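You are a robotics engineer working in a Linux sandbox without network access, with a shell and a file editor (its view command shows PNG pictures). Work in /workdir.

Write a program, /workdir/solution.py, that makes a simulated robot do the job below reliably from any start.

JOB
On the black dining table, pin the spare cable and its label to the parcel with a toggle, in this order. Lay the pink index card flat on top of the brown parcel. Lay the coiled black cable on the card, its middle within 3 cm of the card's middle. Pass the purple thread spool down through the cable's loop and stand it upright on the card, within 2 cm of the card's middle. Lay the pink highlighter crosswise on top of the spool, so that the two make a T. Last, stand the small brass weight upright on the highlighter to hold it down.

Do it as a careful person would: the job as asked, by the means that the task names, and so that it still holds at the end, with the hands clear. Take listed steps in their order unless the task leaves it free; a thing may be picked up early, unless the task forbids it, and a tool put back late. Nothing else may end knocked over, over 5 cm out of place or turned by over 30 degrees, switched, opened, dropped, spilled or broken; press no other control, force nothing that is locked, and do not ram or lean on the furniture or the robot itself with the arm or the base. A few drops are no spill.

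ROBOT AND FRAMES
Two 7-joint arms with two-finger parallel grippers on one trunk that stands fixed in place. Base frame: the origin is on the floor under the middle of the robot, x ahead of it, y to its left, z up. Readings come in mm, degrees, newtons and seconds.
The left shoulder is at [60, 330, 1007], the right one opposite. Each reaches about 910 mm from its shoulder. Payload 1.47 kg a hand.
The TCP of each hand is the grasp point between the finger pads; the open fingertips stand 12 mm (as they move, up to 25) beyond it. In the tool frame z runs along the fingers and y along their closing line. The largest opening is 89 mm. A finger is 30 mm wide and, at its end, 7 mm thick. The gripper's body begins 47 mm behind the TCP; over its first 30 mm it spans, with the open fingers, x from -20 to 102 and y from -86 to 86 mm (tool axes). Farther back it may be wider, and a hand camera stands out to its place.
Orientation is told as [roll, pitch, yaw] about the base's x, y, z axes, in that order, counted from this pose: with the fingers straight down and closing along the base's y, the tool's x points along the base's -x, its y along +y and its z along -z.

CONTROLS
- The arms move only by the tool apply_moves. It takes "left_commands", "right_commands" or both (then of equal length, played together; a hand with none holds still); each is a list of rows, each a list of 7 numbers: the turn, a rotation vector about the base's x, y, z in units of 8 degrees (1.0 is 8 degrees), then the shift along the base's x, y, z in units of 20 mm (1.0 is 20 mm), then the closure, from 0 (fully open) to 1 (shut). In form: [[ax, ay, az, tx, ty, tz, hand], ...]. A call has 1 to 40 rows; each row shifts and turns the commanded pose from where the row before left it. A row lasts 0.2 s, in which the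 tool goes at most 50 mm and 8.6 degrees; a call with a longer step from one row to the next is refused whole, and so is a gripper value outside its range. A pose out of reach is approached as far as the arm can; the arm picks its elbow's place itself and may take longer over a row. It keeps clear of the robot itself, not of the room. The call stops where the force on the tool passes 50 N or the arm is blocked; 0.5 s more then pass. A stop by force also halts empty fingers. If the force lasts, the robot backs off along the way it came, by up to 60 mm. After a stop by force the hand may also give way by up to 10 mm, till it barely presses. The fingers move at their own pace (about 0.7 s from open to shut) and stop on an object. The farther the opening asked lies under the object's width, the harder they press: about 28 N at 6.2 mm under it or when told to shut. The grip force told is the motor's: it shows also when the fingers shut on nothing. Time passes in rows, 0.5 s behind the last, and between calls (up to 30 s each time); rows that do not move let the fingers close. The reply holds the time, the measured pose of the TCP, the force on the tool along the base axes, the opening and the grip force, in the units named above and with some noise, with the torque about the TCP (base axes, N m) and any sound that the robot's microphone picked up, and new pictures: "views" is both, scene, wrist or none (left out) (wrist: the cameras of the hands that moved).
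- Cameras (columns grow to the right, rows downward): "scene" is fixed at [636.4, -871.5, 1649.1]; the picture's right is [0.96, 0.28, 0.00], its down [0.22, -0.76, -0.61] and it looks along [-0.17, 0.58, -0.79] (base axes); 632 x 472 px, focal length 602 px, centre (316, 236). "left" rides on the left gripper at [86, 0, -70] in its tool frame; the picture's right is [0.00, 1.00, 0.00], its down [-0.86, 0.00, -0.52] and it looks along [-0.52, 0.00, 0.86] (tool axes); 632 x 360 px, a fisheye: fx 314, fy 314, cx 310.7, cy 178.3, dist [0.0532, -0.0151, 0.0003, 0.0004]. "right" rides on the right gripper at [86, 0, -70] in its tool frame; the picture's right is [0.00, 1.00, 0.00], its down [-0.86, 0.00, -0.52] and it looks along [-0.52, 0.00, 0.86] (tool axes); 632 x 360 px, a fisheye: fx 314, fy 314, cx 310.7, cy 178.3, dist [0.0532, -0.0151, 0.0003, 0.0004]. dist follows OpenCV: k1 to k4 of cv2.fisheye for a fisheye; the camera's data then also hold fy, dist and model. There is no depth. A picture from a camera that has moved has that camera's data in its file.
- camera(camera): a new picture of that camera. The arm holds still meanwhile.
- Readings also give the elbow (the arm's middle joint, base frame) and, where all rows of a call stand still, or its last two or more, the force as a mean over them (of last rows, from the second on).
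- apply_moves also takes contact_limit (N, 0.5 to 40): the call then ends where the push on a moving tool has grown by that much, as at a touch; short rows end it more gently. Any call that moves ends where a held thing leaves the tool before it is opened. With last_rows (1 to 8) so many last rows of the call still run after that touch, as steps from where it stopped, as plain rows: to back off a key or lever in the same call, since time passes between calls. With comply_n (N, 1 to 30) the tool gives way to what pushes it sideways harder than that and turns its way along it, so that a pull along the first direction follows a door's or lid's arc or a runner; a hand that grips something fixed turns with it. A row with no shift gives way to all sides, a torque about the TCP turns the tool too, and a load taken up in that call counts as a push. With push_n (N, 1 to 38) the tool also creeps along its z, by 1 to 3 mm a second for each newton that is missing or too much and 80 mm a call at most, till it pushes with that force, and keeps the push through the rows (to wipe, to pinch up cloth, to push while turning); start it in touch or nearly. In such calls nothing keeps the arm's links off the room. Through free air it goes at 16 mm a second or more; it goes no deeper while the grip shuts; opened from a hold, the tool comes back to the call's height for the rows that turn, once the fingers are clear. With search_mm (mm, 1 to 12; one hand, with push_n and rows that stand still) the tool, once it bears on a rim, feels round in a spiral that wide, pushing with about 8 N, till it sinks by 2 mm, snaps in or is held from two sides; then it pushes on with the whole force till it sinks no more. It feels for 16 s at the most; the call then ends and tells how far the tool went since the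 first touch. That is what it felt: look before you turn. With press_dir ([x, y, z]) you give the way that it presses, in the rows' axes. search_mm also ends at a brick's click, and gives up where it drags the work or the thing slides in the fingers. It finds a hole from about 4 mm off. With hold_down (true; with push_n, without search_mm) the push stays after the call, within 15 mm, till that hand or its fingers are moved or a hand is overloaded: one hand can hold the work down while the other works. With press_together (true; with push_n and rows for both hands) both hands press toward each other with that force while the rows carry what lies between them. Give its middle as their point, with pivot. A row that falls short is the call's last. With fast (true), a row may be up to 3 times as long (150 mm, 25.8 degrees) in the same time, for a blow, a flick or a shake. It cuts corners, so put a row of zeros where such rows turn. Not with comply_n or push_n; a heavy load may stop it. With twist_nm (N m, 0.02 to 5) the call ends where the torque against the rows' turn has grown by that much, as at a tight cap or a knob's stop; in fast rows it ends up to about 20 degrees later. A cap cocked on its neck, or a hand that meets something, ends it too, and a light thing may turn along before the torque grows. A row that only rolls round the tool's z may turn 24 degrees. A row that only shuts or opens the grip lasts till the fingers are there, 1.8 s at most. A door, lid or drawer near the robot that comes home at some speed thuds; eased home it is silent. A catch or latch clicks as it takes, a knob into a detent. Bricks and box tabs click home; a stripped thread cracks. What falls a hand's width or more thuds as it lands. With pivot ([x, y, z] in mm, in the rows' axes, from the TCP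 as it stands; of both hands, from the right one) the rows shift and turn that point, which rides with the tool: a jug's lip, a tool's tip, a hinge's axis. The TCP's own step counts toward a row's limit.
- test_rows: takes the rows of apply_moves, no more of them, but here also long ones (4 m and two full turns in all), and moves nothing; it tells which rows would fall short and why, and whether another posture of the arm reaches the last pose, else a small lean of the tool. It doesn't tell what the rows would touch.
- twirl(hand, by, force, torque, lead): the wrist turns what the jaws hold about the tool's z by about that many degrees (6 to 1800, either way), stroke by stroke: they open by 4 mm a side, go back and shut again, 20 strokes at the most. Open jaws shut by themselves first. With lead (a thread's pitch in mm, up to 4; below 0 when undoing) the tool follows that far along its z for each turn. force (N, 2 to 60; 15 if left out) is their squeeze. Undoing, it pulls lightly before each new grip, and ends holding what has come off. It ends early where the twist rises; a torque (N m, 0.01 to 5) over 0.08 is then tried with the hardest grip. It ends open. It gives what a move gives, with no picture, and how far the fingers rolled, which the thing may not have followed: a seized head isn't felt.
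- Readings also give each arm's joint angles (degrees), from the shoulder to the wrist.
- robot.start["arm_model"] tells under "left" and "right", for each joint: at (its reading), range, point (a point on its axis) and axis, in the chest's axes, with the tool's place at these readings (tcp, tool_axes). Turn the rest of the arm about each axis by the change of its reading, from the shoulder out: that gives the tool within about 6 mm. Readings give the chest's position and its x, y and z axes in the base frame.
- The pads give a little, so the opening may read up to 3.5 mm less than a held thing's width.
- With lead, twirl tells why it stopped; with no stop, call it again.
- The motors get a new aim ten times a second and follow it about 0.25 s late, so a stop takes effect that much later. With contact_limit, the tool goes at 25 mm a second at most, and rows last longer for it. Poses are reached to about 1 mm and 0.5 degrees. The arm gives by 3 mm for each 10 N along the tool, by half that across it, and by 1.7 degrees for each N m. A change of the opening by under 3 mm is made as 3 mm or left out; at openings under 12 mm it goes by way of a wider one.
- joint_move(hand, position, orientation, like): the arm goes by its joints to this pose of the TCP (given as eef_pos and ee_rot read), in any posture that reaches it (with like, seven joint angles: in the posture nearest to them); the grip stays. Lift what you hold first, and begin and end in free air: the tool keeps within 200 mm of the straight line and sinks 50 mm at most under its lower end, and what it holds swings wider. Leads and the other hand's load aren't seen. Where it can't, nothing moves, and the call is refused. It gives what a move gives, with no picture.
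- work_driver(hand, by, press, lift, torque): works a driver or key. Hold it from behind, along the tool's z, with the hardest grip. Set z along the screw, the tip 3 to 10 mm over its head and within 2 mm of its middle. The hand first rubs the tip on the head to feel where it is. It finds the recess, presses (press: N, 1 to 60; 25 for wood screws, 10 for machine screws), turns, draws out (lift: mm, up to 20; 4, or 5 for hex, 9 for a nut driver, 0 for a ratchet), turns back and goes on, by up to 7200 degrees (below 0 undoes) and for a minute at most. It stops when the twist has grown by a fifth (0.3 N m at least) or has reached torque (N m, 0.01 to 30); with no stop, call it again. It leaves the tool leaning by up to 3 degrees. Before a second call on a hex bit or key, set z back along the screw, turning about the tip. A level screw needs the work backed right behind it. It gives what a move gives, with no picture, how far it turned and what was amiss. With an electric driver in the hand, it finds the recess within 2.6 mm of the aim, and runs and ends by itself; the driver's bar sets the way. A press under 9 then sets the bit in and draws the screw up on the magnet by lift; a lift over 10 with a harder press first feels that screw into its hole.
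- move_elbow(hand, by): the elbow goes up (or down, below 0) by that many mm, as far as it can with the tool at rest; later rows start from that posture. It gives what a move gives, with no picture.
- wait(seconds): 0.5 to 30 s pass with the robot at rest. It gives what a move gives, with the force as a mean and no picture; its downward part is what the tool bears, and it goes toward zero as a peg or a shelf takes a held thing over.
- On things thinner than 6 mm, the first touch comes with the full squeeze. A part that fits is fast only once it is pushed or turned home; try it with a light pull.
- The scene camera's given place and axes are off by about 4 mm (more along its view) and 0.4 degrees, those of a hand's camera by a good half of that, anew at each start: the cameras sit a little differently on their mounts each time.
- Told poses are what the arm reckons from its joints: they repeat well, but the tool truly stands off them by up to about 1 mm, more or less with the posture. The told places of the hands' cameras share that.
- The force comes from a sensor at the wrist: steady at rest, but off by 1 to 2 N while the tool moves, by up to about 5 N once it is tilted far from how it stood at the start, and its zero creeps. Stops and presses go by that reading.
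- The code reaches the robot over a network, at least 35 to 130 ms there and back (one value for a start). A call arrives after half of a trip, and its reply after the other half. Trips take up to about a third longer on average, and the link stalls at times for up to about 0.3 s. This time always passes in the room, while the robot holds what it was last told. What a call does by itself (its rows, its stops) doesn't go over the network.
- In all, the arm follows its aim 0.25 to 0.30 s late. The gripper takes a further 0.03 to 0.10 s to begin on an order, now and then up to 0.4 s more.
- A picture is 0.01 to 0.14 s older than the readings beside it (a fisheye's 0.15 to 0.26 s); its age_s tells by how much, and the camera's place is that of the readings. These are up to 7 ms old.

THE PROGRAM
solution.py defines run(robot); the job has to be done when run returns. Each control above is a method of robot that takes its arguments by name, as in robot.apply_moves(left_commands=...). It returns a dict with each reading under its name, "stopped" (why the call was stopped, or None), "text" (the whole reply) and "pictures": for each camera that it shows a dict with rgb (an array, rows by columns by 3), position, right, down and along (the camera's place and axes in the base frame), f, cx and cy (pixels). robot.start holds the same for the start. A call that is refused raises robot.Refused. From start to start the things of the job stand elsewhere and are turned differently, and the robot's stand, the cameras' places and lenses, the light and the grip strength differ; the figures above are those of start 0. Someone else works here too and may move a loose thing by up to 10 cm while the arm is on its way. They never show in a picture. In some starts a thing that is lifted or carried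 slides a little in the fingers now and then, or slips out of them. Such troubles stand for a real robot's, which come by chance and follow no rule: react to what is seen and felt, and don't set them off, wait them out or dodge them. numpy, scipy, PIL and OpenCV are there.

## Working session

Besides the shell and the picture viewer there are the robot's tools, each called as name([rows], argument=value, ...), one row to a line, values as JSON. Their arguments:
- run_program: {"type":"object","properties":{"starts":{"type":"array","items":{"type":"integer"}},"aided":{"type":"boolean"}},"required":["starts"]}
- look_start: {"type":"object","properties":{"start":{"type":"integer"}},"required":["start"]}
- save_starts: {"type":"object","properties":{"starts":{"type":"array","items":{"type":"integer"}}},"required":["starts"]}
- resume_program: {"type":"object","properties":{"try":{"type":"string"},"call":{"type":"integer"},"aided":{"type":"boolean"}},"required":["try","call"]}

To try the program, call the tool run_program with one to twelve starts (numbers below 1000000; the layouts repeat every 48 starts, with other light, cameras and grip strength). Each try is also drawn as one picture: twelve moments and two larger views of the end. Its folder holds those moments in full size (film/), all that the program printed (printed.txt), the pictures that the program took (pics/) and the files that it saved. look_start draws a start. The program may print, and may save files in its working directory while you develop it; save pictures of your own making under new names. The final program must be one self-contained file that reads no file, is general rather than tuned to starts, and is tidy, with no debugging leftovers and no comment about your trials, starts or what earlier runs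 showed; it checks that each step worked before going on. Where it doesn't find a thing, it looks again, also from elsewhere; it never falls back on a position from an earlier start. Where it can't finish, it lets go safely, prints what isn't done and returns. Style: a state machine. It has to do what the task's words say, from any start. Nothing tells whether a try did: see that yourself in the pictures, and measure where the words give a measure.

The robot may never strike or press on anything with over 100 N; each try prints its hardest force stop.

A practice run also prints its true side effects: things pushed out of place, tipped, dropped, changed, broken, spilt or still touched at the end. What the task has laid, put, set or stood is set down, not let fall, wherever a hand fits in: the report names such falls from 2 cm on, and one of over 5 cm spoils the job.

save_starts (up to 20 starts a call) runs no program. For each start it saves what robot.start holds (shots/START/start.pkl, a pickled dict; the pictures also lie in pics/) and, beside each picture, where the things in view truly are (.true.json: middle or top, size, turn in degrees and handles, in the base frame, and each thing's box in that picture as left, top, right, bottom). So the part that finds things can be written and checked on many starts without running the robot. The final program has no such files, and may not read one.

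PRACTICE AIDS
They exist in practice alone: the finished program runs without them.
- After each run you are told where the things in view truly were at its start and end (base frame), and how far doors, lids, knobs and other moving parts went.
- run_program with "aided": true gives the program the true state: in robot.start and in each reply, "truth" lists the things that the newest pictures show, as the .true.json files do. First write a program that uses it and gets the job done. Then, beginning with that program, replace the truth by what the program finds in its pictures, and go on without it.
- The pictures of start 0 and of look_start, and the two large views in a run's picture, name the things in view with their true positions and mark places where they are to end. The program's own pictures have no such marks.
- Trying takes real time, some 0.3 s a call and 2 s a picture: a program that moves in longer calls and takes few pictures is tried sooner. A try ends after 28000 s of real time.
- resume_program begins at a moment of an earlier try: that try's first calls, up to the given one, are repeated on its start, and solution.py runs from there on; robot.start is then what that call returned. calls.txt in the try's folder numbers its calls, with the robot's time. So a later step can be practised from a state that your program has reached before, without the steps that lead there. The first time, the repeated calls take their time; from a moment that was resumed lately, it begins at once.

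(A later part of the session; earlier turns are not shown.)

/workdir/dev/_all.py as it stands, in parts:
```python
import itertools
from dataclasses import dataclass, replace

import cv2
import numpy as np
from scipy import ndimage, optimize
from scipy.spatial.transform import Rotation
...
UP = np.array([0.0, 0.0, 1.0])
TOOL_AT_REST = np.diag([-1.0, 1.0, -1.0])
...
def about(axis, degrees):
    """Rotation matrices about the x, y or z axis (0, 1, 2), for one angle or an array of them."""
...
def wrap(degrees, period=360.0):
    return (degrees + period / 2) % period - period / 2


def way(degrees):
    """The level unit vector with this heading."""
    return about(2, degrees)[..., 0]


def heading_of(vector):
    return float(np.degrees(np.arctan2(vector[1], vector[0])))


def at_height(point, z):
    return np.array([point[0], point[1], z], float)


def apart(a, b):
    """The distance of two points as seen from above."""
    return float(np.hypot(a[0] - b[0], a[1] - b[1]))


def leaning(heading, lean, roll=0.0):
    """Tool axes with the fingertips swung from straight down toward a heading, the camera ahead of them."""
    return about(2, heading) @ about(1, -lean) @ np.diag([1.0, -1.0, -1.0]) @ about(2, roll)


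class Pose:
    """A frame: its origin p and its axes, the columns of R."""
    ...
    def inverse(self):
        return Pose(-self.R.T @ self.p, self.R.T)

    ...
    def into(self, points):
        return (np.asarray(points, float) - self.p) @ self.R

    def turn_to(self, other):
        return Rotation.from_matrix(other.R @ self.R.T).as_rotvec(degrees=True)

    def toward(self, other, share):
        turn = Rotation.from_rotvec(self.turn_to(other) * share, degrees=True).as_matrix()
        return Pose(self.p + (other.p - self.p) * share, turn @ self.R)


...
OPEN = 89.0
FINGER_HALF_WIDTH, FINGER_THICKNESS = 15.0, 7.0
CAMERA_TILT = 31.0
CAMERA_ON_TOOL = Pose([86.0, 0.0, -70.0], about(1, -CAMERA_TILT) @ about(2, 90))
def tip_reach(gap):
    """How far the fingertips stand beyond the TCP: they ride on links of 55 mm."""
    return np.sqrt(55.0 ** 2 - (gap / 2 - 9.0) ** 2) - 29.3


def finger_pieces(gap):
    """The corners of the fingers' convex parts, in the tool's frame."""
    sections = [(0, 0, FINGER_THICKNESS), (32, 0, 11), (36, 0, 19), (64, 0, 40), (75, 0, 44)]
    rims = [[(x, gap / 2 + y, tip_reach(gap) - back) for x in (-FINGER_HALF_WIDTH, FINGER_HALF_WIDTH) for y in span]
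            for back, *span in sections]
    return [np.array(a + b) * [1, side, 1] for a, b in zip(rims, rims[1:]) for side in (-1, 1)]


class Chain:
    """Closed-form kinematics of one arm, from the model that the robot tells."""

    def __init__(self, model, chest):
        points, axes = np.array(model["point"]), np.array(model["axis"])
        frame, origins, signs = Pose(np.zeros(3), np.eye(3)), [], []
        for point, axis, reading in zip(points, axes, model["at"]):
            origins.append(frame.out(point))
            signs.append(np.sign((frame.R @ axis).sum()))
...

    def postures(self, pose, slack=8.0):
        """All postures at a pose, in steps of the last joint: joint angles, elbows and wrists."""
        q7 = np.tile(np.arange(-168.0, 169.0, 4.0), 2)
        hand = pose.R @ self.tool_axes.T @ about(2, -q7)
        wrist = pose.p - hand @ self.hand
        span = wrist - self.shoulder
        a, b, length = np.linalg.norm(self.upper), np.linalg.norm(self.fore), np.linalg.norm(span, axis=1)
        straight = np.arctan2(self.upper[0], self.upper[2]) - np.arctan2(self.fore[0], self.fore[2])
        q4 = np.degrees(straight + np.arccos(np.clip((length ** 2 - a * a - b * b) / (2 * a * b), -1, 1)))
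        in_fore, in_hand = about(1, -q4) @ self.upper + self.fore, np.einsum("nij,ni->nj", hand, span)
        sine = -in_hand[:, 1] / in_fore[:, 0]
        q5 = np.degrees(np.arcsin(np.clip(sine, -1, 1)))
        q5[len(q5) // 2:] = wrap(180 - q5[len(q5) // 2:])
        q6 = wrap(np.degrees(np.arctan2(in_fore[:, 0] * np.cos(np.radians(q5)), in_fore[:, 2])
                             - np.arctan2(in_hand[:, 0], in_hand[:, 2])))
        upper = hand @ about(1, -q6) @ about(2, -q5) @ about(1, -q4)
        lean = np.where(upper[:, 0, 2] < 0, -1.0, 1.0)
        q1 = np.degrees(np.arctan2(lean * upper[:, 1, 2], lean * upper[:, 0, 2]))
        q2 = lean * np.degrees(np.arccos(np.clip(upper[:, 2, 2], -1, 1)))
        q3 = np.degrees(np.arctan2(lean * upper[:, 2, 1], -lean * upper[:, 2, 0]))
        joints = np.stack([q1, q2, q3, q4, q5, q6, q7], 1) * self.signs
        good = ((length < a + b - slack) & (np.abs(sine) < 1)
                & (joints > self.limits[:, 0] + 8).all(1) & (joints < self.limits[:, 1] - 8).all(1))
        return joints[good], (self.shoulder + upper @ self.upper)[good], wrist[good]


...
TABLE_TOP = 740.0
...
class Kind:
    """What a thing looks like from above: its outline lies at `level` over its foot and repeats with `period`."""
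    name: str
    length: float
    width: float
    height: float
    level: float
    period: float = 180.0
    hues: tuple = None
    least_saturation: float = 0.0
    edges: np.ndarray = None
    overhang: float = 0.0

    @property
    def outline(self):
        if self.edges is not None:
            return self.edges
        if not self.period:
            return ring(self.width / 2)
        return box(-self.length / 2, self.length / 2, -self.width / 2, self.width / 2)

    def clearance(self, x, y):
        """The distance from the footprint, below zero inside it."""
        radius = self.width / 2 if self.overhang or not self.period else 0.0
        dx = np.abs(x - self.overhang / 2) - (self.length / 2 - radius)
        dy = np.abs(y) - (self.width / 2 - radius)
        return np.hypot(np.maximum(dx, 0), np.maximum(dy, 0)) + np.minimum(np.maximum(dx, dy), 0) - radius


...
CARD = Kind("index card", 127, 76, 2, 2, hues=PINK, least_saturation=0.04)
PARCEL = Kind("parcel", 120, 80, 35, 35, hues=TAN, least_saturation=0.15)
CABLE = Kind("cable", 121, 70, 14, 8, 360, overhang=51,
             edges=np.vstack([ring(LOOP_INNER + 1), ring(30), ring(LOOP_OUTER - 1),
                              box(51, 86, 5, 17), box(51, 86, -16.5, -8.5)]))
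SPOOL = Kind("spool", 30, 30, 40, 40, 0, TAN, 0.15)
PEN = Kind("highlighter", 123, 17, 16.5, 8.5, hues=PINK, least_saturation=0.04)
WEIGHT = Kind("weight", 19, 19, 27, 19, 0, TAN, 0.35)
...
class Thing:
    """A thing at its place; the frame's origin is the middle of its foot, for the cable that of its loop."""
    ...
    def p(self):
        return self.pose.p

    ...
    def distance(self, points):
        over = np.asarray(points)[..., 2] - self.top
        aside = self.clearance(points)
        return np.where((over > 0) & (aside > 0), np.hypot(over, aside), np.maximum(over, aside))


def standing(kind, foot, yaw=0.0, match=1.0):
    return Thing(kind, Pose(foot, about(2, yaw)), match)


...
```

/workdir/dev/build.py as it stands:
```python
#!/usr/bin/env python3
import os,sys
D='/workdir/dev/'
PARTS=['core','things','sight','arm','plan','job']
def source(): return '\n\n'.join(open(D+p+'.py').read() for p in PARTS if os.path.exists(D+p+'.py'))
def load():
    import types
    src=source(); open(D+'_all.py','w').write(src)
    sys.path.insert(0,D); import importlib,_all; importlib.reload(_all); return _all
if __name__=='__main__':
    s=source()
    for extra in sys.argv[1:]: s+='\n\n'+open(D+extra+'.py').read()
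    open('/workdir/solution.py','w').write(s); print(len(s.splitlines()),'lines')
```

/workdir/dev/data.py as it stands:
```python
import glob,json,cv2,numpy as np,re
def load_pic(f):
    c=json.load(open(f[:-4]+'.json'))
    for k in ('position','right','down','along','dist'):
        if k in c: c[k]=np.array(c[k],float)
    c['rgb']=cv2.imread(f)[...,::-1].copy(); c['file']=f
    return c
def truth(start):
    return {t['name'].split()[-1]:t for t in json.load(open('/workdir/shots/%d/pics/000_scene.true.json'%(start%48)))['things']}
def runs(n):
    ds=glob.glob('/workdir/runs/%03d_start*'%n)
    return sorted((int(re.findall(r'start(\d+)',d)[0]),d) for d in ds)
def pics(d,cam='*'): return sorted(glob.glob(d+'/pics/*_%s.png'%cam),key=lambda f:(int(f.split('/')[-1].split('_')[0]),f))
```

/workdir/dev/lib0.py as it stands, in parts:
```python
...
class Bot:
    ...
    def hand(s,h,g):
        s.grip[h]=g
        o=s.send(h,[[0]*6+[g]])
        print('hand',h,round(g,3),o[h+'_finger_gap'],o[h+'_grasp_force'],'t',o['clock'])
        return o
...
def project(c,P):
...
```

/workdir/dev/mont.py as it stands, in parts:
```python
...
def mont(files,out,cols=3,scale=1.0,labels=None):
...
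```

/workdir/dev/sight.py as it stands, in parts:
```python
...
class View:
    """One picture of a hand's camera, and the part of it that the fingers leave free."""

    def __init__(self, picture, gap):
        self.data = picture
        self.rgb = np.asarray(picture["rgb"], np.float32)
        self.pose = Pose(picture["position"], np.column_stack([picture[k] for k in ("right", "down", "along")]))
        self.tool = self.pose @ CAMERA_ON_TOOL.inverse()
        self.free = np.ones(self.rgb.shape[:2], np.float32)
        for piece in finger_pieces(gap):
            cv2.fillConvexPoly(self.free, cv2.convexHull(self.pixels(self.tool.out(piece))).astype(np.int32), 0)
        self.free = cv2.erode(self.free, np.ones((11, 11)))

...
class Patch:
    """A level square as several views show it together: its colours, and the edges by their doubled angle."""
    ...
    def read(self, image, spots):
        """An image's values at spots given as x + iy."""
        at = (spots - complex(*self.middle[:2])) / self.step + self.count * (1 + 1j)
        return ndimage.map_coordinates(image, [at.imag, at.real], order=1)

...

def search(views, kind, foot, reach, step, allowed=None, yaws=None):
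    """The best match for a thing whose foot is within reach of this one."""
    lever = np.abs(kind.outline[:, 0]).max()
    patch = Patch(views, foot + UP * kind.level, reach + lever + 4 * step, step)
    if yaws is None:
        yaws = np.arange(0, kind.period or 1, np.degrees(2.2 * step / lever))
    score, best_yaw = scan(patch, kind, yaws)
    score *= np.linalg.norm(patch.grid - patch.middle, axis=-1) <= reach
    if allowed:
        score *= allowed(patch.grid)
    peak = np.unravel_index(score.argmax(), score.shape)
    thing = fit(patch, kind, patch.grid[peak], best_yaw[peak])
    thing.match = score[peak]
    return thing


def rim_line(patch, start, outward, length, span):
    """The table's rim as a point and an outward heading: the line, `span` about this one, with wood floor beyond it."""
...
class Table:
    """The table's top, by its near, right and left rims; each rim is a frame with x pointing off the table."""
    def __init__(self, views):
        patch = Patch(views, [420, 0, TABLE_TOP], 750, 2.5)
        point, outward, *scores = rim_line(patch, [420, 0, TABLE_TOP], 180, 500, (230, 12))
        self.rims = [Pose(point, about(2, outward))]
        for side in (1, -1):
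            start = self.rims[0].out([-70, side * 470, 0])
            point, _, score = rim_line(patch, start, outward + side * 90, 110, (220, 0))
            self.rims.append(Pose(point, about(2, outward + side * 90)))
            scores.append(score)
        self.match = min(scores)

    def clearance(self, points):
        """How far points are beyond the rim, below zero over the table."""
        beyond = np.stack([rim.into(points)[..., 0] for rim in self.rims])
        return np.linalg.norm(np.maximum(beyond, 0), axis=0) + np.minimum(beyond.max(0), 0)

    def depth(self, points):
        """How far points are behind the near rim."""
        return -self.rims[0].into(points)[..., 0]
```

View /workdir/view/a.png

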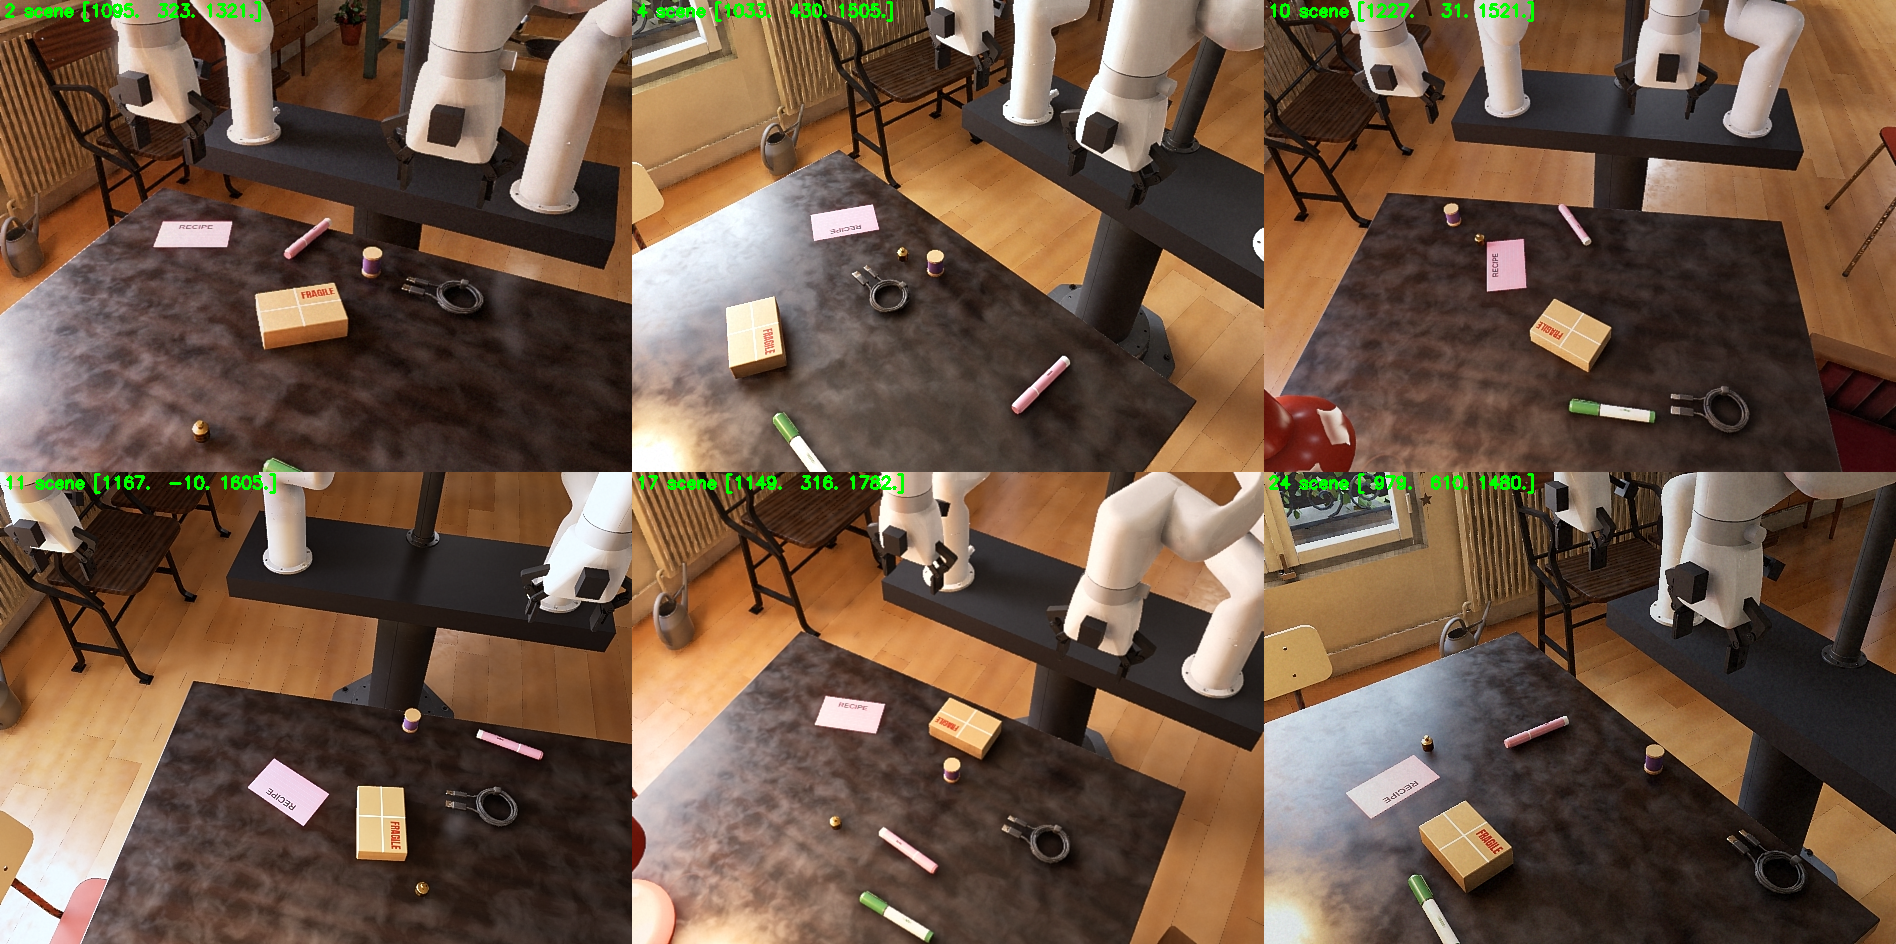

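```bash
cd /workdir && python3 - <<'E'
s=open('dev/core.py').read()
s=s.replace('import itertools\nfrom dataclasses import dataclass, replace\n','import enum\nimport functools\nimport itertools\nfrom collections import Counter\nfrom dataclasses import dataclass, replace\n')
s=s.replace('from scipy import ndimage, optimize','from scipy import ndimage, optimize, sparse')
s=s.replace('''class Chain:''','''def lattice(xs, ys, zs):
    return np.stack(np.meshgrid(xs, ys, zs), -1).reshape(-1, 3).astype(float)


@functools.lru_cache
def hand_points(gap):
    """Points on the hand in the tool's frame, and the room that each of them needs."""
    fingers = np.vstack([np.linspace(*np.split(np.linspace(piece[[0, 1, 4, 5]], piece[[2, 3, 6, 7]], 5), 2, 1), 5)
                        .reshape(-1, 3) for piece in finger_pieces(gap)])
    body = np.vstack([lattice([-20, 20], [-50, -25, 0, 25, 50], [-47]),
                      lattice([-36, 0, 36], [-60, -30, 0, 30, 60], [-77, -110, -150]),
                      lattice([60, 102], [-22, 22], [-47, -75, -105])])
    wrist = lattice([0], [0], [-180, -220, -260])
    return np.vstack([fingers, body, wrist]), np.repeat([0.0, 8.0, 60.0], [len(fingers), len(body), len(wrist)])


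class Chain:''')
s=s.replace('''    def postures(self''','''    @property
    def length(self):
        return np.linalg.norm(self.upper) + np.linalg.norm(self.fore)

    def postures(self''')
open('dev/core.py','w').write(s)
s=open('dev/things.py').read()
s=s.replace('''    def clearance(self, points):
        local''','''    @property
    def hull(self):
        rim = self.kind.outline[:, 0]
        return self.pose.out([(spot.real, spot.imag, z) for z in (0, self.kind.height) for spot in rim])

    def clearance(self, points):
        local''')
open('dev/things.py','w').write(s)
s=open('dev/sight.py').read()
s=s.replace('np.degrees(2.2 * step / lever)','np.degrees(3 * step / lever)')
s=s.replace('''    def __init__(self, picture, gap):''','''    def __init__(self, picture, gap, load=None):''')
s=s.replace('''        for piece in finger_pieces(gap):''','''        for piece in finger_pieces(gap) + ([load.hull] if load else []):''')
s=s.replace('def search(views, kind, foot, reach, step, allowed=None, yaws=None):','def search(views, kind, foot, reach, step, allowed=None, yaw=0.0, swing=None):')
s=s.replace('''    if yaws is None:
        yaws = np.arange(0, kind.period or 1, np.degrees(3 * step / lever))
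''','''    swing = min(swing or 180.0, kind.period / 2)
    yaws = yaw + np.linspace(-swing, swing, 1 + 2 * int(np.ceil(np.radians(swing) * lever / (3 * step))))
''')
s=s.replace('''        self.match = min(scores)
''','''        self.match = min(scores)
        self.front = Pose((self.rims[1].p + self.rims[2].p) / 2 + way(outward) * 70, about(2, outward + 180))
''')
s=s.replace("return -self.rims[0].into(points)[..., 0]","return self.front.into(points)[..., 0]")
open('dev/sight.py','w').write(s)
E
cat > dev/arm.py <<'E'
# ---------------------------------------------------------------- moving an arm

class Trouble(Exception):
    """A step did not go as it should."""


class Arm:
    """One arm with its hand and camera; `load` is what it holds, in the tool's frame."""

    def __init__(self, robot, side):
        self.robot, self.side = robot, side
        self.chain = Chain(robot.start["arm_model"][side], robot.start["chest position"])
        self.closure, self.load, self.parked = 0.0, None, False
        self.note(robot.start)

    def note(self, reply):
        position, angles, self.gap, self.joints = (
            np.array(reply[f"{self.side}_{name}"], float) for name in ("eef_pos", "ee_rot", "finger_gap", "joint angles"))
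        self.pose = Pose(position, Rotation.from_euler("xyz", angles, degrees=True).as_matrix() @ TOOL_AT_REST)
        return reply.get("stopped")

    def bearing(self, point):
        return heading_of(point - self.chain.shoulder)

    def outermost(self, pose):
        """Points on the hand and its load at a pose."""
        points = hand_points(round(float(self.gap)))[0]
        return pose.out(np.vstack([points, self.load.hull]) if self.load else points)

    def rows(self, poses, step, turn=8.0):
        rows = []
        for last, pose in zip([self.pose, *poses], poses):
            swing, shift = last.turn_to(pose), pose.p - last.p
            count = max(1, int(np.ceil(max(np.linalg.norm(shift) / step, np.linalg.norm(swing) / turn))))
            rows += [[*(swing / count / 8).tolist(), *(shift / count / 20).tolist(), self.closure]] * count
        return rows

    def play(self, rows, **options):
        """Plays rows and tells why they were stopped, if they were."""
        self.parked = False
        for first in range(0, len(rows), 40):
            stopped = self.note(self.robot.apply_moves(**{f"{self.side}_commands": rows[first:first + 40]}, **options))
            if stopped:
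                return stopped
        return None

    def can_follow(self, poses):
        reply = self.robot.test_rows(**{f"{self.side}_commands": self.rows(poses, 200, 30)})
        return "fall short" not in reply["text"]

    def move(self, *poses, step=40.0, turn=8.0, **options):
        stopped = self.play(self.rows(poses, step, turn), **options)
        if stopped:
            raise Trouble(f"the {self.side} arm was stopped: {stopped}")
        if np.linalg.norm(self.pose.p - poses[-1].p) > 12:
            raise Trouble(f"the {self.side} arm fell short")

    def settle(self, pose):
        """Takes out what a move has left over."""
        for _ in range(2):
            if np.linalg.norm(self.pose.p - pose.p) > 1.0 or np.linalg.norm(self.pose.turn_to(pose)) > 0.6:
                self.move(pose, step=10)

    def swing(self, pose, posture):
        """Goes to a pose by the joints, ending near a given posture."""
        self.parked = False
        angles = Rotation.from_matrix(pose.R @ TOOL_AT_REST).as_euler("xyz", degrees=True)
        stopped = self.note(self.robot.joint_move(hand=self.side, position=pose.p.tolist(),
                                                  orientation=angles.tolist(), like=posture.tolist()))
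        if stopped:
            raise Trouble(f"the {self.side} arm was stopped: {stopped}")

    def feel_down(self, pose, beyond=4.0, limit=1.2):
        """Sinks gently toward a pose, keeping right above it; tells how far over it something was touched."""
        touches = 0
        while self.pose.p[2] > pose.p[2] - beyond:
            start = self.pose.p[2]
            drop = 2.0 if start - pose.p[2] < 6 else 4.0
            lower = Pose(at_height(pose.p, start - drop), pose.R)
            if self.play(self.rows([lower], drop / 4 + 0.05), contact_limit=limit):
                touches += 1
                if self.pose.p[2] - pose.p[2] < 2.0 or touches > 1 and start - self.pose.p[2] < 1.5:
                    return self.pose.p[2] - pose.p[2]
            elif start - self.pose.p[2] < 0.3:
                raise Trouble(f"the {self.side} arm does not get any lower")
        return None

    def set_gap(self, gap):
        self.closure = float(np.clip(1 - gap / OPEN, 0, 1))
        self.play([[0.0] * 6 + [self.closure]])

    def look(self):
        return View(self.robot.camera(camera=self.side)["pictures"][self.side], float(self.gap))
E
cat > dev/plan.py <<'E'
# ---------------------------------------------------------------- planning

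BEAM_FRONT, BEAM_HALF_LENGTH = 170.0, 450.0
LAMP_DEPTH, LAMP_HEADROOM, CHAIR_DEPTH = 550.0, 215.0, 260.0
LEANS = (31.0, 20.0, 42.0, 52.0)
HOVER = 22.0


@dataclass(frozen=True)
class Grip:
    """The openings before, in and after a hold, and the heights of the pads' lowest corner and middle on the thing."""
    opening: float
    width: float
    squeeze: float
    release: float
    low: float
    middle: float


GRIPS = {CARD: Grip(26, 2, 0, 26, 0, 0), CABLE: Grip(34, 14, 5, 27, 2, 13), SPOOL: Grip(52, 29.5, 24, 40, 19, 33),
         PEN: Grip(40, 16, 11, 24, 1.5, 8.5), WEIGHT: Grip(40, 19, 14, 25, 3, 12)}


class Scene:
    """The table and the things known to be on it."""

    def __init__(self, table):
        self.table, self.things = table, {}

    def free_space(self, points):
        """The distance of points from the table, the robot's beam, the lamp far back and the chairs at the sides."""
        over, beyond, depth = points[..., 2] - TABLE_TOP, self.table.clearance(points), self.table.depth(points)
        beam = np.maximum(points[..., 0] - BEAM_FRONT, np.abs(points[..., 1]) - BEAM_HALF_LENGTH)
        return np.min([np.maximum(over, beyond), np.maximum(over, beam),
                       np.maximum(LAMP_DEPTH - depth, LAMP_HEADROOM - over),
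                       np.max([CHAIR_DEPTH - depth, 100 - beyond, over - 250], 0)], 0)

    def room(self, pose, gap, apart_from=()):
        """How close the hand at this pose comes to the things."""
        points, needs = hand_points(gap)
        points = pose.out(points)
        return min([(thing.distance(points) - needs).min() for kind, thing in self.things.items()
                    if kind not in apart_from and apart(thing.p, pose.p) < 350], default=np.inf)

    def posture(self, arm, pose, gap):
        """The cost of an arm's easiest posture at a pose, and that posture; the cost is infinite where there is none."""
        points, needs = hand_points(gap)
        if (self.free_space(pose.out(points)) < needs).any():
            return np.inf, None
        joints, elbows, wrists = arm.chain.postures(pose)
        links = np.stack([wrists, (wrists + elbows) / 2, elbows])
        stretch = np.linalg.norm(wrists - arm.chain.shoulder, axis=1) - arm.chain.length
        costs = (1300 - elbows[:, 2]) / 8 + np.abs(joints) @ [0, 0, 0.15, 0, 0.15, 0, 0.1] + np.maximum(stretch + 40, 0)
        costs[(self.free_space(links) < 70).any(0) | (wrists[:, 0] < 120)] = np.inf
        return (costs.min(), joints[costs.argmin()]) if np.isfinite(costs).any() else (np.inf, None)

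    def cost(self, arm, poses, gap, apart_from=()):
        """What it costs to take an arm through these poses: more where it is stretched or near other things."""
        room = min(self.room(pose, gap, apart_from) for pose in poses)
        if room < 3:
            return np.inf
        return max(self.posture(arm, pose, gap)[0] for pose in poses) + 4 * max(0, 14 - room)

    def viewpoint(self, arms, point, distance=240.0, turned=0.0):
        """An arm and a pose from which it sees a point ahead of its fingers, and as nearly from above as may be."""
        options = []
        for arm, lean, aside in itertools.product(arms, (25, 31, 40, 50, 60), (0, -30, 30)):
            heading = arm.bearing(point) + turned + aside
            eye = point - distance * leaning(heading, lean - CAMERA_TILT + 12)[:, 2]
            pose = Pose(eye - leaning(heading, lean) @ CAMERA_ON_TOOL.p, leaning(heading, lean))
            cost = self.posture(arm, pose, OPEN)[0] + 2 * abs(lean - 25) + abs(aside) / 3 + 25 * arm.parked
            options.append((cost, arm, pose))
        return cheapest(options)

    def free_spots(self, kind):
        """Places on the table with room around them for a thing and for the hand."""
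        spots = self.table.front.out(lattice(np.arange(70, 420, 35), np.arange(-350, 351, 35), [0]))
        room = np.min([thing.clearance(spots) for other, thing in self.things.items() if other is not kind], 0)
        return spots[room > 45 + (kind.length + kind.overhang) / 2]


def cheapest(options):
    """Of options that begin with their cost the rest of the best one, or None if none is possible."""
    best = min(options, key=lambda option: option[0], default=(np.inf,))
    return best[1:] if np.isfinite(best[0]) else None


def pad_pose(heading, lean, grip):
    """The tool's pose that centres its pads on the upright line through the origin."""
    axes, rise, angle = leaning(heading, lean), grip.middle - grip.low, np.radians(abs(lean))
    back = rise * np.tan(angle)
    ahead = min(rise / np.tan(angle), 2 * FINGER_HALF_WIDTH / np.cos(angle) - back)
    corner = axes @ [-FINGER_HALF_WIDTH * np.sign(lean), 0, tip_reach(grip.width)]
    return Pose(UP * grip.low - way(heading) * np.sign(lean) * (ahead - back) / 2 - corner, axes)


def holds(kind, lean):
    """The tool's poses on a thing, in its frame: along the pen, round a spool or weight, on the cable's loop."""
    grip = GRIPS[kind]
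    if kind is CABLE:
        return [pad_pose(angle + side, lean, grip) + way(angle) * 27
                for angle in range(60, 226, 15) for side in (-90, 90)]
    return [pad_pose(heading, lean, grip) for heading in range(0, 360, 180 if kind is PEN else 15)]


def tool_heading(pose):
    return heading_of(pose.R[:, 1]) + 90


def plan_carry(scene, arms, thing, goals, leans=LEANS):
    """An arm and a hold that take a thing to one of its goals, and that goal.

    goals(arm, hold) gives the thing's possible poses, each after a cost of its own.
    """
    grip, options = GRIPS[thing.kind], []
    for arm, lean in itertools.product(arms, leans):
        picks = []
        for hold in holds(thing.kind, lean):
            pose = thing.pose @ hold
            aside = abs(wrap(tool_heading(pose) - arm.bearing(pose.p)))
            if aside < 115:
                picks.append((scene.cost(arm, [pose, pose + UP * 50], grip.opening, [thing.kind]) + aside / 5, hold))
        for pick_cost, hold in sorted(picks, key=lambda pick: pick[0])[:6 if thing.kind is CABLE else 1]:
            for goal_cost, goal in goals(arm, hold) if np.isfinite(pick_cost) else []:
                pose = goal @ hold
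                cost = max(scene.posture(arm, at, grip.release)[0] for at in (pose, pose + UP * 40))
                options.append((pick_cost + goal_cost + cost + abs(lean - CAMERA_TILT) / 2, arm, hold, goal))
    return cheapest(options)


def facing(arm, hold, point, asides=range(-60, 61, 15)):
    """Poses of a held thing at a point, with the hand about in line with its arm, and what that costs."""
    return [(abs(aside) / 5, Pose(point, about(2, arm.bearing(point) + aside - tool_heading(hold)))) for aside in asides]


# ---------------------------------------------------------------- planning for the card

BITE, PINCH_BACK = 15.0, 40.0
SLIDE_GAP, SLIDE_PUSH = 40, 8.0


@dataclass(frozen=True)
class Pinch:
    """A level hold on one side of the card, counted in quarter turns, off that side's middle and askew to it."""
    side: int
    offset: float
    roll: float
    skew: float = 0.0

    @property
    def depth(self):
        return (CARD.length, CARD.width)[self.side % 2]

    @property
    def frame(self):
        """In the card's frame: x leads from the held side across the card."""
        return Pose(np.zeros(3), about(2, 90 * self.side))

    @property
    def hold(self):
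        tip = np.array([BITE - self.depth / 2, self.offset, CARD.height / 2])
        return self.frame @ Pose(tip - way(self.skew) * tip_reach(CARD.height), leaning(self.skew, 90, self.roll))

    def approach(self, card):
        """The tool's poses at a card: above, before and on its side."""
        pose = card @ self.hold
        before = pose + pose.R[:, 2] * -PINCH_BACK
        return [before + UP * 130, before, pose]

    def laying(self, card, parcel, pitch):
        """The tool's poses that lay the card: it touches the parcel with its far side, then is let down on a finger."""
        frame = card @ self.frame
        line = frame.out(lattice(np.arange(0, self.depth / 2 + 0.1, 0.5), [0], [0]))
        pivot = apart(line[parcel.clearance(line) <= 0][-1], frame.p)
        tipped = frame @ Pose([pivot, 0, 0], about(1, pitch)) @ Pose([-pivot, 0, 0], np.eye(3))
        touch = tipped @ self.frame.inverse() @ self.hold
        slope, gap, arm = np.radians(pitch), GRIPS[CARD].release, pivot + self.depth / 2
        resting = tipped.out([-self.depth / 2, 0, CARD.height / 2 - gap / 2])
        lowest = 2.5 + FINGER_THICKNESS * np.cos(slope) + (BITE + FINGER_HALF_WIDTH * abs(np.radians(self.skew))) * np.sin(slope)
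        heights = np.linspace(resting[2] - frame.p[2], lowest, 4)[1:]
        arc = [touch + (frame.out([pivot - np.sqrt(arm ** 2 - z ** 2), 0, z]) - resting) for z in heights]
        return [touch, *arc, arc[-1] + frame.R[:, 0] * -(BITE + 15)]


def pinches(skews):
    return [Pinch(side, share * ((CARD.width, CARD.length)[side % 2] / 2 - 20), roll, skew)
            for side in range(4) for share in (0, -0.5, 0.5, -1, 1) for roll in (-90, 90) for skew in skews]


def plan_laying(scene, arm, pinch):
    """The cost, the turn of the card against the parcel and the pitch with which a pinched card is best laid."""
    parcel, options = scene.things[PARCEL], [(np.inf, 0, 0)]
    for turn, pitch in itertools.product(range(0, 360, 30), (45, 36)):
        card = parcel.pose @ Pose(UP * PARCEL.height, about(2, turn))
        aside = abs(wrap(parcel.yaw + turn + 90 * pinch.side - arm.bearing(parcel.p)))
        if aside < 100:
            touch, *_, away = pinch.laying(card, parcel, pitch)
            askew = 0 if turn % 180 == 0 else 40 if turn % 90 == 0 else 70
            cost = scene.cost(arm, [touch + UP * HOVER, away], GRIPS[CARD].release, [CARD, PARCEL])
            options.append((cost + askew + aside / 4 + 45 - pitch, turn, pitch))
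    return min(options)


class CardPlanner:
    """Finds how to pinch the card where it overhangs the table, or else how to slide it to such a place."""
    CELL, TURN = 10.0, 15.0

    def __init__(self, scene, arms):
        self.scene, self.arms, self.card = scene, arms, scene.things[CARD]
        self.laying = functools.lru_cache(None)(lambda arm, pinch: plan_laying(scene, arm, pinch)[0])

    def finger_room(self, card, pinch):
        corners = [[x, 0, tip_reach(CARD.height)] for x in (-FINGER_HALF_WIDTH, FINGER_HALF_WIDTH)]
        return self.scene.table.clearance((card @ pinch.hold).out(corners)).min()

    def pinch_cost(self, arm, card, pinch):
        cost = self.scene.cost(arm, pinch.approach(card), GRIPS[CARD].opening, [CARD])
        if np.isfinite(cost):
            cost += self.laying(arm, replace(pinch, offset=0.0)) + abs(pinch.offset) / 2 + 3 * abs(pinch.skew)
        return cost

    def pinch_here(self):
        """An arm and a pinch for the card as it lies."""
        rooms = [(self.finger_room(self.card.pose, pinch), pinch) for pinch in pinches((0, -8, 8, -16, 16))]
        return cheapest((self.pinch_cost(arm, self.card.pose, pinch) + 5 * max(0, 8 - room), arm, pinch)
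                        for room, pinch in rooms if room > 4.5 for arm in self.arms)

    def rim_places(self):
        """Poses of the card at the near and right rims that leave room for a pinch, with their own costs."""
        table = self.scene.table
        for rim, turn, pinch in itertools.product(table.rims[:2], np.arange(-90, 90, self.TURN), pinches([0])):
            card = Pose(rim.p, about(2, self.card.yaw + turn))
            tool = card @ pinch.hold
            if tool.R[:, 2] @ rim.R[:, 0] > -0.3:
                continue
            inset = min(rim.into(tool.out([x, 0, tip_reach(CARD.height)]))[0]
                        for x in (-FINGER_HALF_WIDTH, FINGER_HALF_WIDTH)) - 10
            for along in np.arange(-450, 451, 30):
                place = card + rim.R @ [-inset, along, 0]
                support = -table.clearance(place.p)
                if support > 12 and inset > 12 and table.depth(place.p) < CHAIR_DEPTH - 40:
                    yield 3 * max(0, 26 - support) + abs(pinch.offset) / 2, place, pinch

    def chart(self):
        """The card's poses on a grid about its present one, and its distance from other things at each of them."""
        table = self.scene.table
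        depth, across, _ = table.front.into(self.card.p)
        xs, ys = (np.arange(low + (start - low) % self.CELL, high, self.CELL)
                  for low, high, start in ((0, max(depth + 60, 450), depth), (-450, 450, across)))
        spots = table.front.out(np.stack(np.meshgrid(xs, ys, [0.0], indexing="ij"), -1)[:, :, 0])
        yaws = self.card.yaw + np.arange(-90, 90, self.TURN)
        rooms = {}
        for kind, thing in self.scene.things.items():
            if kind is not CARD:
                rim = thing.hull[:len(kind.outline):2, :2] @ [1, 1j]
                local = (rim - (spots[..., :2] @ [1, 1j])[..., None, None]) * np.exp(-1j * np.radians(yaws))[:, None]
                rooms[kind] = CARD.clearance(local.real, local.imag).min(-1)
        return spots, yaws, rooms

    def slide(self):
        """The card's pose after the next slide, and the thing that is in the way of it, if any."""
        spots, yaws, rooms = self.chart()
        tolls = 1 + sum(np.clip(22 - room, 0, 18) / 6 + (room < 4) * (40 if kind in GRIPS else 4000)
                        for kind, room in rooms.items())
        tolls += 4000 * (self.scene.table.clearance(spots) > -8)[..., None]
        nodes = np.arange(tolls.size).reshape(tolls.shape)
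        links = [(nodes[:-1], nodes[1:], 1), (nodes[:, :-1], nodes[:, 1:], 1), (nodes[:-1, :-1], nodes[1:, 1:], 1.41),
                 (nodes[1:, :-1], nodes[:-1, 1:], 1.41), (nodes, np.roll(nodes, 1, 2), 6)]
        a, b, lengths = (np.concatenate(parts) for parts in zip(*[
            (a.ravel(), b.ravel(), np.full(a.size, length)) for a, b, length in links]))
        graph = sparse.csr_matrix((lengths * (tolls.flat[a] + tolls.flat[b]), (a, b)), (nodes.size, nodes.size))

        def node_of(pose):
            i, j = np.unravel_index(np.linalg.norm(spots - at_height(pose.p, TABLE_TOP), axis=-1).argmin(), spots.shape[:2])
            return nodes[i, j, np.abs(wrap(yaws - heading_of(pose.R[:, 0]), 180)).argmin()]

        costs, before = sparse.csgraph.dijkstra(graph, False, node_of(self.card.pose), True)
        best, goal = np.inf, None
        for cost, place, pinch in sorted(((cost + costs[node_of(place)], place, pinch)
                                          for cost, place, pinch in self.rim_places()), key=lambda option: option[0]):
            if cost + 120 > best:
                break
            cost += min(self.pinch_cost(arm, place, pinch) for arm in self.arms)
            if cost < best:
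                best, goal = cost, place
        if goal is None:
            raise Trouble("there is no place at the table's rim to take the card from")
        path = [node_of(goal)]
        while before[path[0]] >= 0:
            path.insert(0, before[path[0]])
        poses = [Pose(spots[i, j], about(2, yaws[k])) for i, j, k in zip(*np.unravel_index(path[1:-1], nodes.shape))] + [goal]
        least = {kind: room.flat[path].min() for kind, room in rooms.items()}
        blockers = [kind for kind, room in rooms.items() if least[kind] < min(4, room.flat[path[0]]) and kind in GRIPS]
        self.debug = dict(best=best, goal=goal, poses=poses, least=least)
        return self.straight_leg(poses, least), blockers

    def straight_leg(self, poses, least):
        """The last of the path's poses that the card gets to in one straight slide, with no less room than the path."""
        for pose in poses[::-1]:
            turn = wrap(heading_of(pose.R[:, 0]) - self.card.yaw, 180)
            end = Pose(pose.p, about(2, self.card.yaw + turn))
            steps = [Thing(CARD, self.card.pose.toward(end, share)) for share in np.linspace(0.1, 1, 16)]
            if pose is poses[0] or apart(pose.p, self.card.p) < 220 and all(
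                    step.clearance(self.scene.things[kind].hull).min() > min(room, 16) - 2
                    for kind, room in least.items() for step in steps):
                return end


def plan_slide(scene, arms, card, end):
    """An arm and its poses on the card at the start and the end of a slide."""
    options = []
    for arm, lean, aside in itertools.product(arms, (8, 20, 32, 45), range(-45, 46, 15)):
        middle = card.pose.toward(end, 0.5)
        axes = leaning(arm.bearing(middle.p) + aside, lean)
        corner = axes @ [-FINGER_HALF_WIDTH, 0, tip_reach(SLIDE_GAP)]
        hold = middle.inverse() @ Pose(middle.p + UP * CARD.height - corner, axes)
        poses = [card.pose @ hold, middle @ hold, end @ hold]
        cost = scene.cost(arm, poses + [poses[0] + UP * 50, poses[2] + UP * 50], SLIDE_GAP, [CARD])
        options.append((cost + lean / 2 + abs(aside) / 5 + 20 * arm.parked, arm, hold))
    return cheapest(options)
E
cat > dev/t_plan.py <<'E'
import sys,time,pickle; sys.path.insert(0,'/workdir/dev')
from data import *; from mont import *; import build; S=build.load()
from _all import *
from t_survey import K,tp
class FakeRobot:
    def __init__(s,n): s.start=pickle.load(open('/workdir/shots/%d/start.pkl'%n,'rb'))
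class SceneView(View):
    def __init__(self,c):
        self.data=c; self.rgb=np.asarray(c['rgb'],np.float32); self.pose=Pose(c["position"], np.column_stack([c[k] for k in ("right", "down", "along")])); self.free=np.ones(self.rgb.shape[:2],np.float32)
    def pixels(self,P):
        from lib0 import project
        return project(self.data,P).astype(np.float32)
def make_table(near,right,ang=2.0):
    T=Table.__new__(Table); f=Pose([near,0,740],about(2,ang)); 
    T.rims=[Pose(f.p,about(2,ang+180)),Pose(f.out([70,right-2.4,0]),about(2,ang+270)),Pose(f.out([70,right+895,0]),about(2,ang+90))]
    T.front=Pose(f.out([0,right+446,0]),f.R); return T
if __name__=='__main__':
    out={}
    for s in range(48):
        c=load_pic('/workdir/shots/%d/pics/000_scene.png'%s); v=SceneView(c)
        P=Patch([v],[420,0,740],750,2.5)
        near=max((rim_line(P,[x,0,740],182,500,(14,1))[2],x) for x in (240,290,340,387,436,485))
        right=max((rim_line(P,[near[1]+120,y,740],272,160,(14,0))[2]+rim_line(P,[near[1]+120,y+896,740],92,160,(14,0))[2],y) for y in (-516,-466,-416,-366))
        out[s]=(near[1],right[1]); print(s,out[s],'%.1f %.1f'%(near[0],right[0]),end=' | ')
    pickle.dump(out,open('/workdir/dev/tables.pkl','wb'))
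E
python3 dev/t_plan.py
```

```text
0 (485, -516) 4.4 6.5 | 1 (436, -416) 1.6 3.1 | 2 (340, -366) 1.8 2.3 | 3 (436, -466) 2.7 9.5 | 4 (485, -516) 2.2 4.8 | 5 (436, -516) 4.3 3.4 | 6 (436, -466) 2.9 1.3 | 7 (436, -516) 0.3 10.1 | 8 (485, -516) 1.9 7.2 | 9 (485, -416) 2.7 3.8 | 10 (436, -516) 2.1 8.3 | 11 (485, -416) 0.6 5.4 | 12 (436, -466) 1.7 9.8 | 13 (387, -516) 1.8 4.1 | 14 (436, -466) 2.5 1.5 | 15 (240, -366) 1.9 8.9 | 16 (436, -466) 1.0 10.3 | 17 (387, -516) 1.5 9.6 | 18 (436, -466) 2.1 8.2 | 19 (436, -466) 2.5 4.6 | 20 (485, -416) 0.9 8.2 | 21 (387, -516) 0.6 8.8 | 22 (436, -416) 1.2 11.0 | 23 (436, -416) 1.3 11.3 | 24 (387, -466) 3.3 2.7 | 25 (436, -466) 2.2 4.0 | 26 (436, -416) 1.7 8.6 | 27 (436, -416) 1.1 9.6 | 28 (387, -466) 4.9 3.9 | 29 (387, -416) 1.5 8.2 | 30 (436, -516) 2.4 5.8 | 31 (387, -466) 3.7 4.1 | 32 (436, -466) 0.7 7.5 | 33 (387, -466) 1.2 4.1 | 34 (436, -466) 5.6 4.3 | 35 (387, -416) 3.3 6.1 | 36 (387, -516) 2.5 6.6 | 37 (387, -466) 1.3 1.3 | 38 (387, -466) 2.6 9.2 | 39 (387, -516) 1.8 9.4 | 40 (485, -516) 3.2 3.3 | 41 (436, -466) 1.1 8.8 | 42 (387, -466) 0.6 10.4 | 43 (387, -416) 1.2 9.4 | 44 (387, -466) 2.4 4.5 | 45 (436, -416) 2.7 6.8 | 46 (387, -416) 1.4 7.5 | 47 (485, -516) 2.5 8.9 | 
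```

```bash
cd /workdir && cat > dev/t_plan2.py <<'E'
from t_plan import *
tabs=pickle.load(open('/workdir/dev/tables.pkl','rb'))
def scene_for(s):
    t=truth(s); sc=Scene(make_table(*tabs[s]))
    for k,kind in K.items():
        if k in t: sc.things[kind]=standing(kind,tp(t,k),t[k]['yaw'])
    if MARKER not in sc.things: sc.things[MARKER]=standing(MARKER,sc.table.front.out([470,110,0]),90)
    r=FakeRobot(s); return sc,[Arm(r,h) for h in SIDES]
if __name__=='__main__':
  ims=[]
  for s in [int(a) for a in sys.argv[1:]] or range(48):
    sc,arms=scene_for(s); t0=time.time(); txt=''
    X,Y=np.meshgrid(np.arange(1000,150,-4.),np.arange(500,-750,-4.),indexing='ij'); G=np.stack([X,Y,X*0+740],-1)
    im=np.where(sc.table.clearance(G)<0,60,120).astype(np.uint8)[...,None].repeat(3,2)
    for o in sc.things.values(): im[o.clearance(G)<0]=(200,200,200)
    ok=None
    for i in range(7):
        cp=CardPlanner(sc,arms); ok=cp.pinch_here()
        if ok: break
        try: end,bl=cp.slide()
        except Trouble as e: txt+=' '+str(e); break
        sl=plan_slide(sc,arms,sc.things[CARD],end)
        txt+=' >%.0f/%.0f%s%s'%(apart(end.p,sc.things[CARD].p),wrap(heading_of(end.R[:,0])-sc.things[CARD].yaw),sl[0].side[0] if sl else 'NONE',[b.name for b in bl] or '')
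        sc.things[CARD]=Thing(CARD,end); im[np.abs(sc.things[CARD].clearance(G))<2]=(255,100,255)
    if ok:
        arm,p=ok; tool=sc.things[CARD].pose@p.hold; c,q=sc.posture(arm,tool,26); lay=plan_laying(sc,arm,p)
        txt+=' | %s side%d off%.0f roll%d skew%d h%.0f c%.0f lay %.0f t%d p%d'%(arm.side[0],p.side,p.offset,p.roll,p.skew,heading_of(tool.R[:,2]),c,*lay)
        for x in tool.out(hand_points(26)[0]): cv2.circle(im,(int((500-x[1])/4),int((1000-x[0])/4)),1,(0,255,0))
    else: txt+=' NO PINCH'
    print(s,'%.0fs'%(time.time()-t0),txt,flush=True); cv2.putText(im,str(s),(5,20),0,.6,(0,255,255),2); ims.append(im)
  mont(ims,'/workdir/view/a.png',6,1)
E
cd dev && timeout 550 python3 t_plan2.py 0 1 2 3 4 5 9 15 20 24 35 47
```

```text
Traceback (most recent call last):
  File "/workdir/dev/t_plan2.py", line 22, in <module>
    sl=plan_slide(sc,arms,sc.things[CARD],end)
                          ~~~~~~~~~^^^^^^
KeyError: Kind(name='index card', length=127, width=76, height=2, level=2, period=180.0, hues=(-100.0, 14.0), least_saturation=0.04, edges=None, overhang=0.0)
```

```bash
cd /workdir/dev && python3 - <<'E'
s=open('build.py').read()
s=s.replace("    import types\n","    if '_all' in sys.modules: return sys.modules['_all']\n").replace("import importlib,_all; importlib.reload(_all); return _all","import _all; return _all")
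open('build.py','w').write(s)
E
timeout 550 python3 t_plan2.py 0 1 2 3 4 5 9 15 20 24 35 47
```

```text
0 2s  >41/-30r | r side3 off-44 roll90 skew0 h48 c56 lay 41 t180 p45
1 2s  >196/0r | r side1 off-44 roll-90 skew0 h52 c57 lay 37 t0 p45
2 2s  >139/0r | r side0 off0 roll90 skew0 h116 c43 lay 56 t270 p45
3 5s  >208/0r >83/-15r | r side0 off0 roll90 skew0 h82 c45 lay 72 t270 p45
4 3s  >115/0r | r side1 off44 roll-90 skew0 h62 c41 lay 116 t210 p36
5 2s  >107/0r | r side0 off0 roll90 skew0 h68 c50 lay 46 t0 p45
9 2s  >197/0r | r side0 off18 roll90 skew0 h91 c48 lay 40 t180 p45
15 7s  >212/0r >150/0r | r side3 off-44 roll-90 skew0 h79 c36 lay 35 t0 p45
20 3s  >90/30l | l side1 off-44 roll90 skew0 h-56 c46 lay 54 t180 p45
24 7s  >63/30r >219/0r >69/15r | r side0 off-9 roll-90 skew0 h55 c51 lay 72 t270 p45
35 4s  >215/0l >31/-15r | r side1 off-44 roll90 skew0 h-69 c47 lay 44 t0 p45
47 2s  >51/-30r | l side3 off-44 roll90 skew0 h-43 c56 lay 43 t180 p45
```

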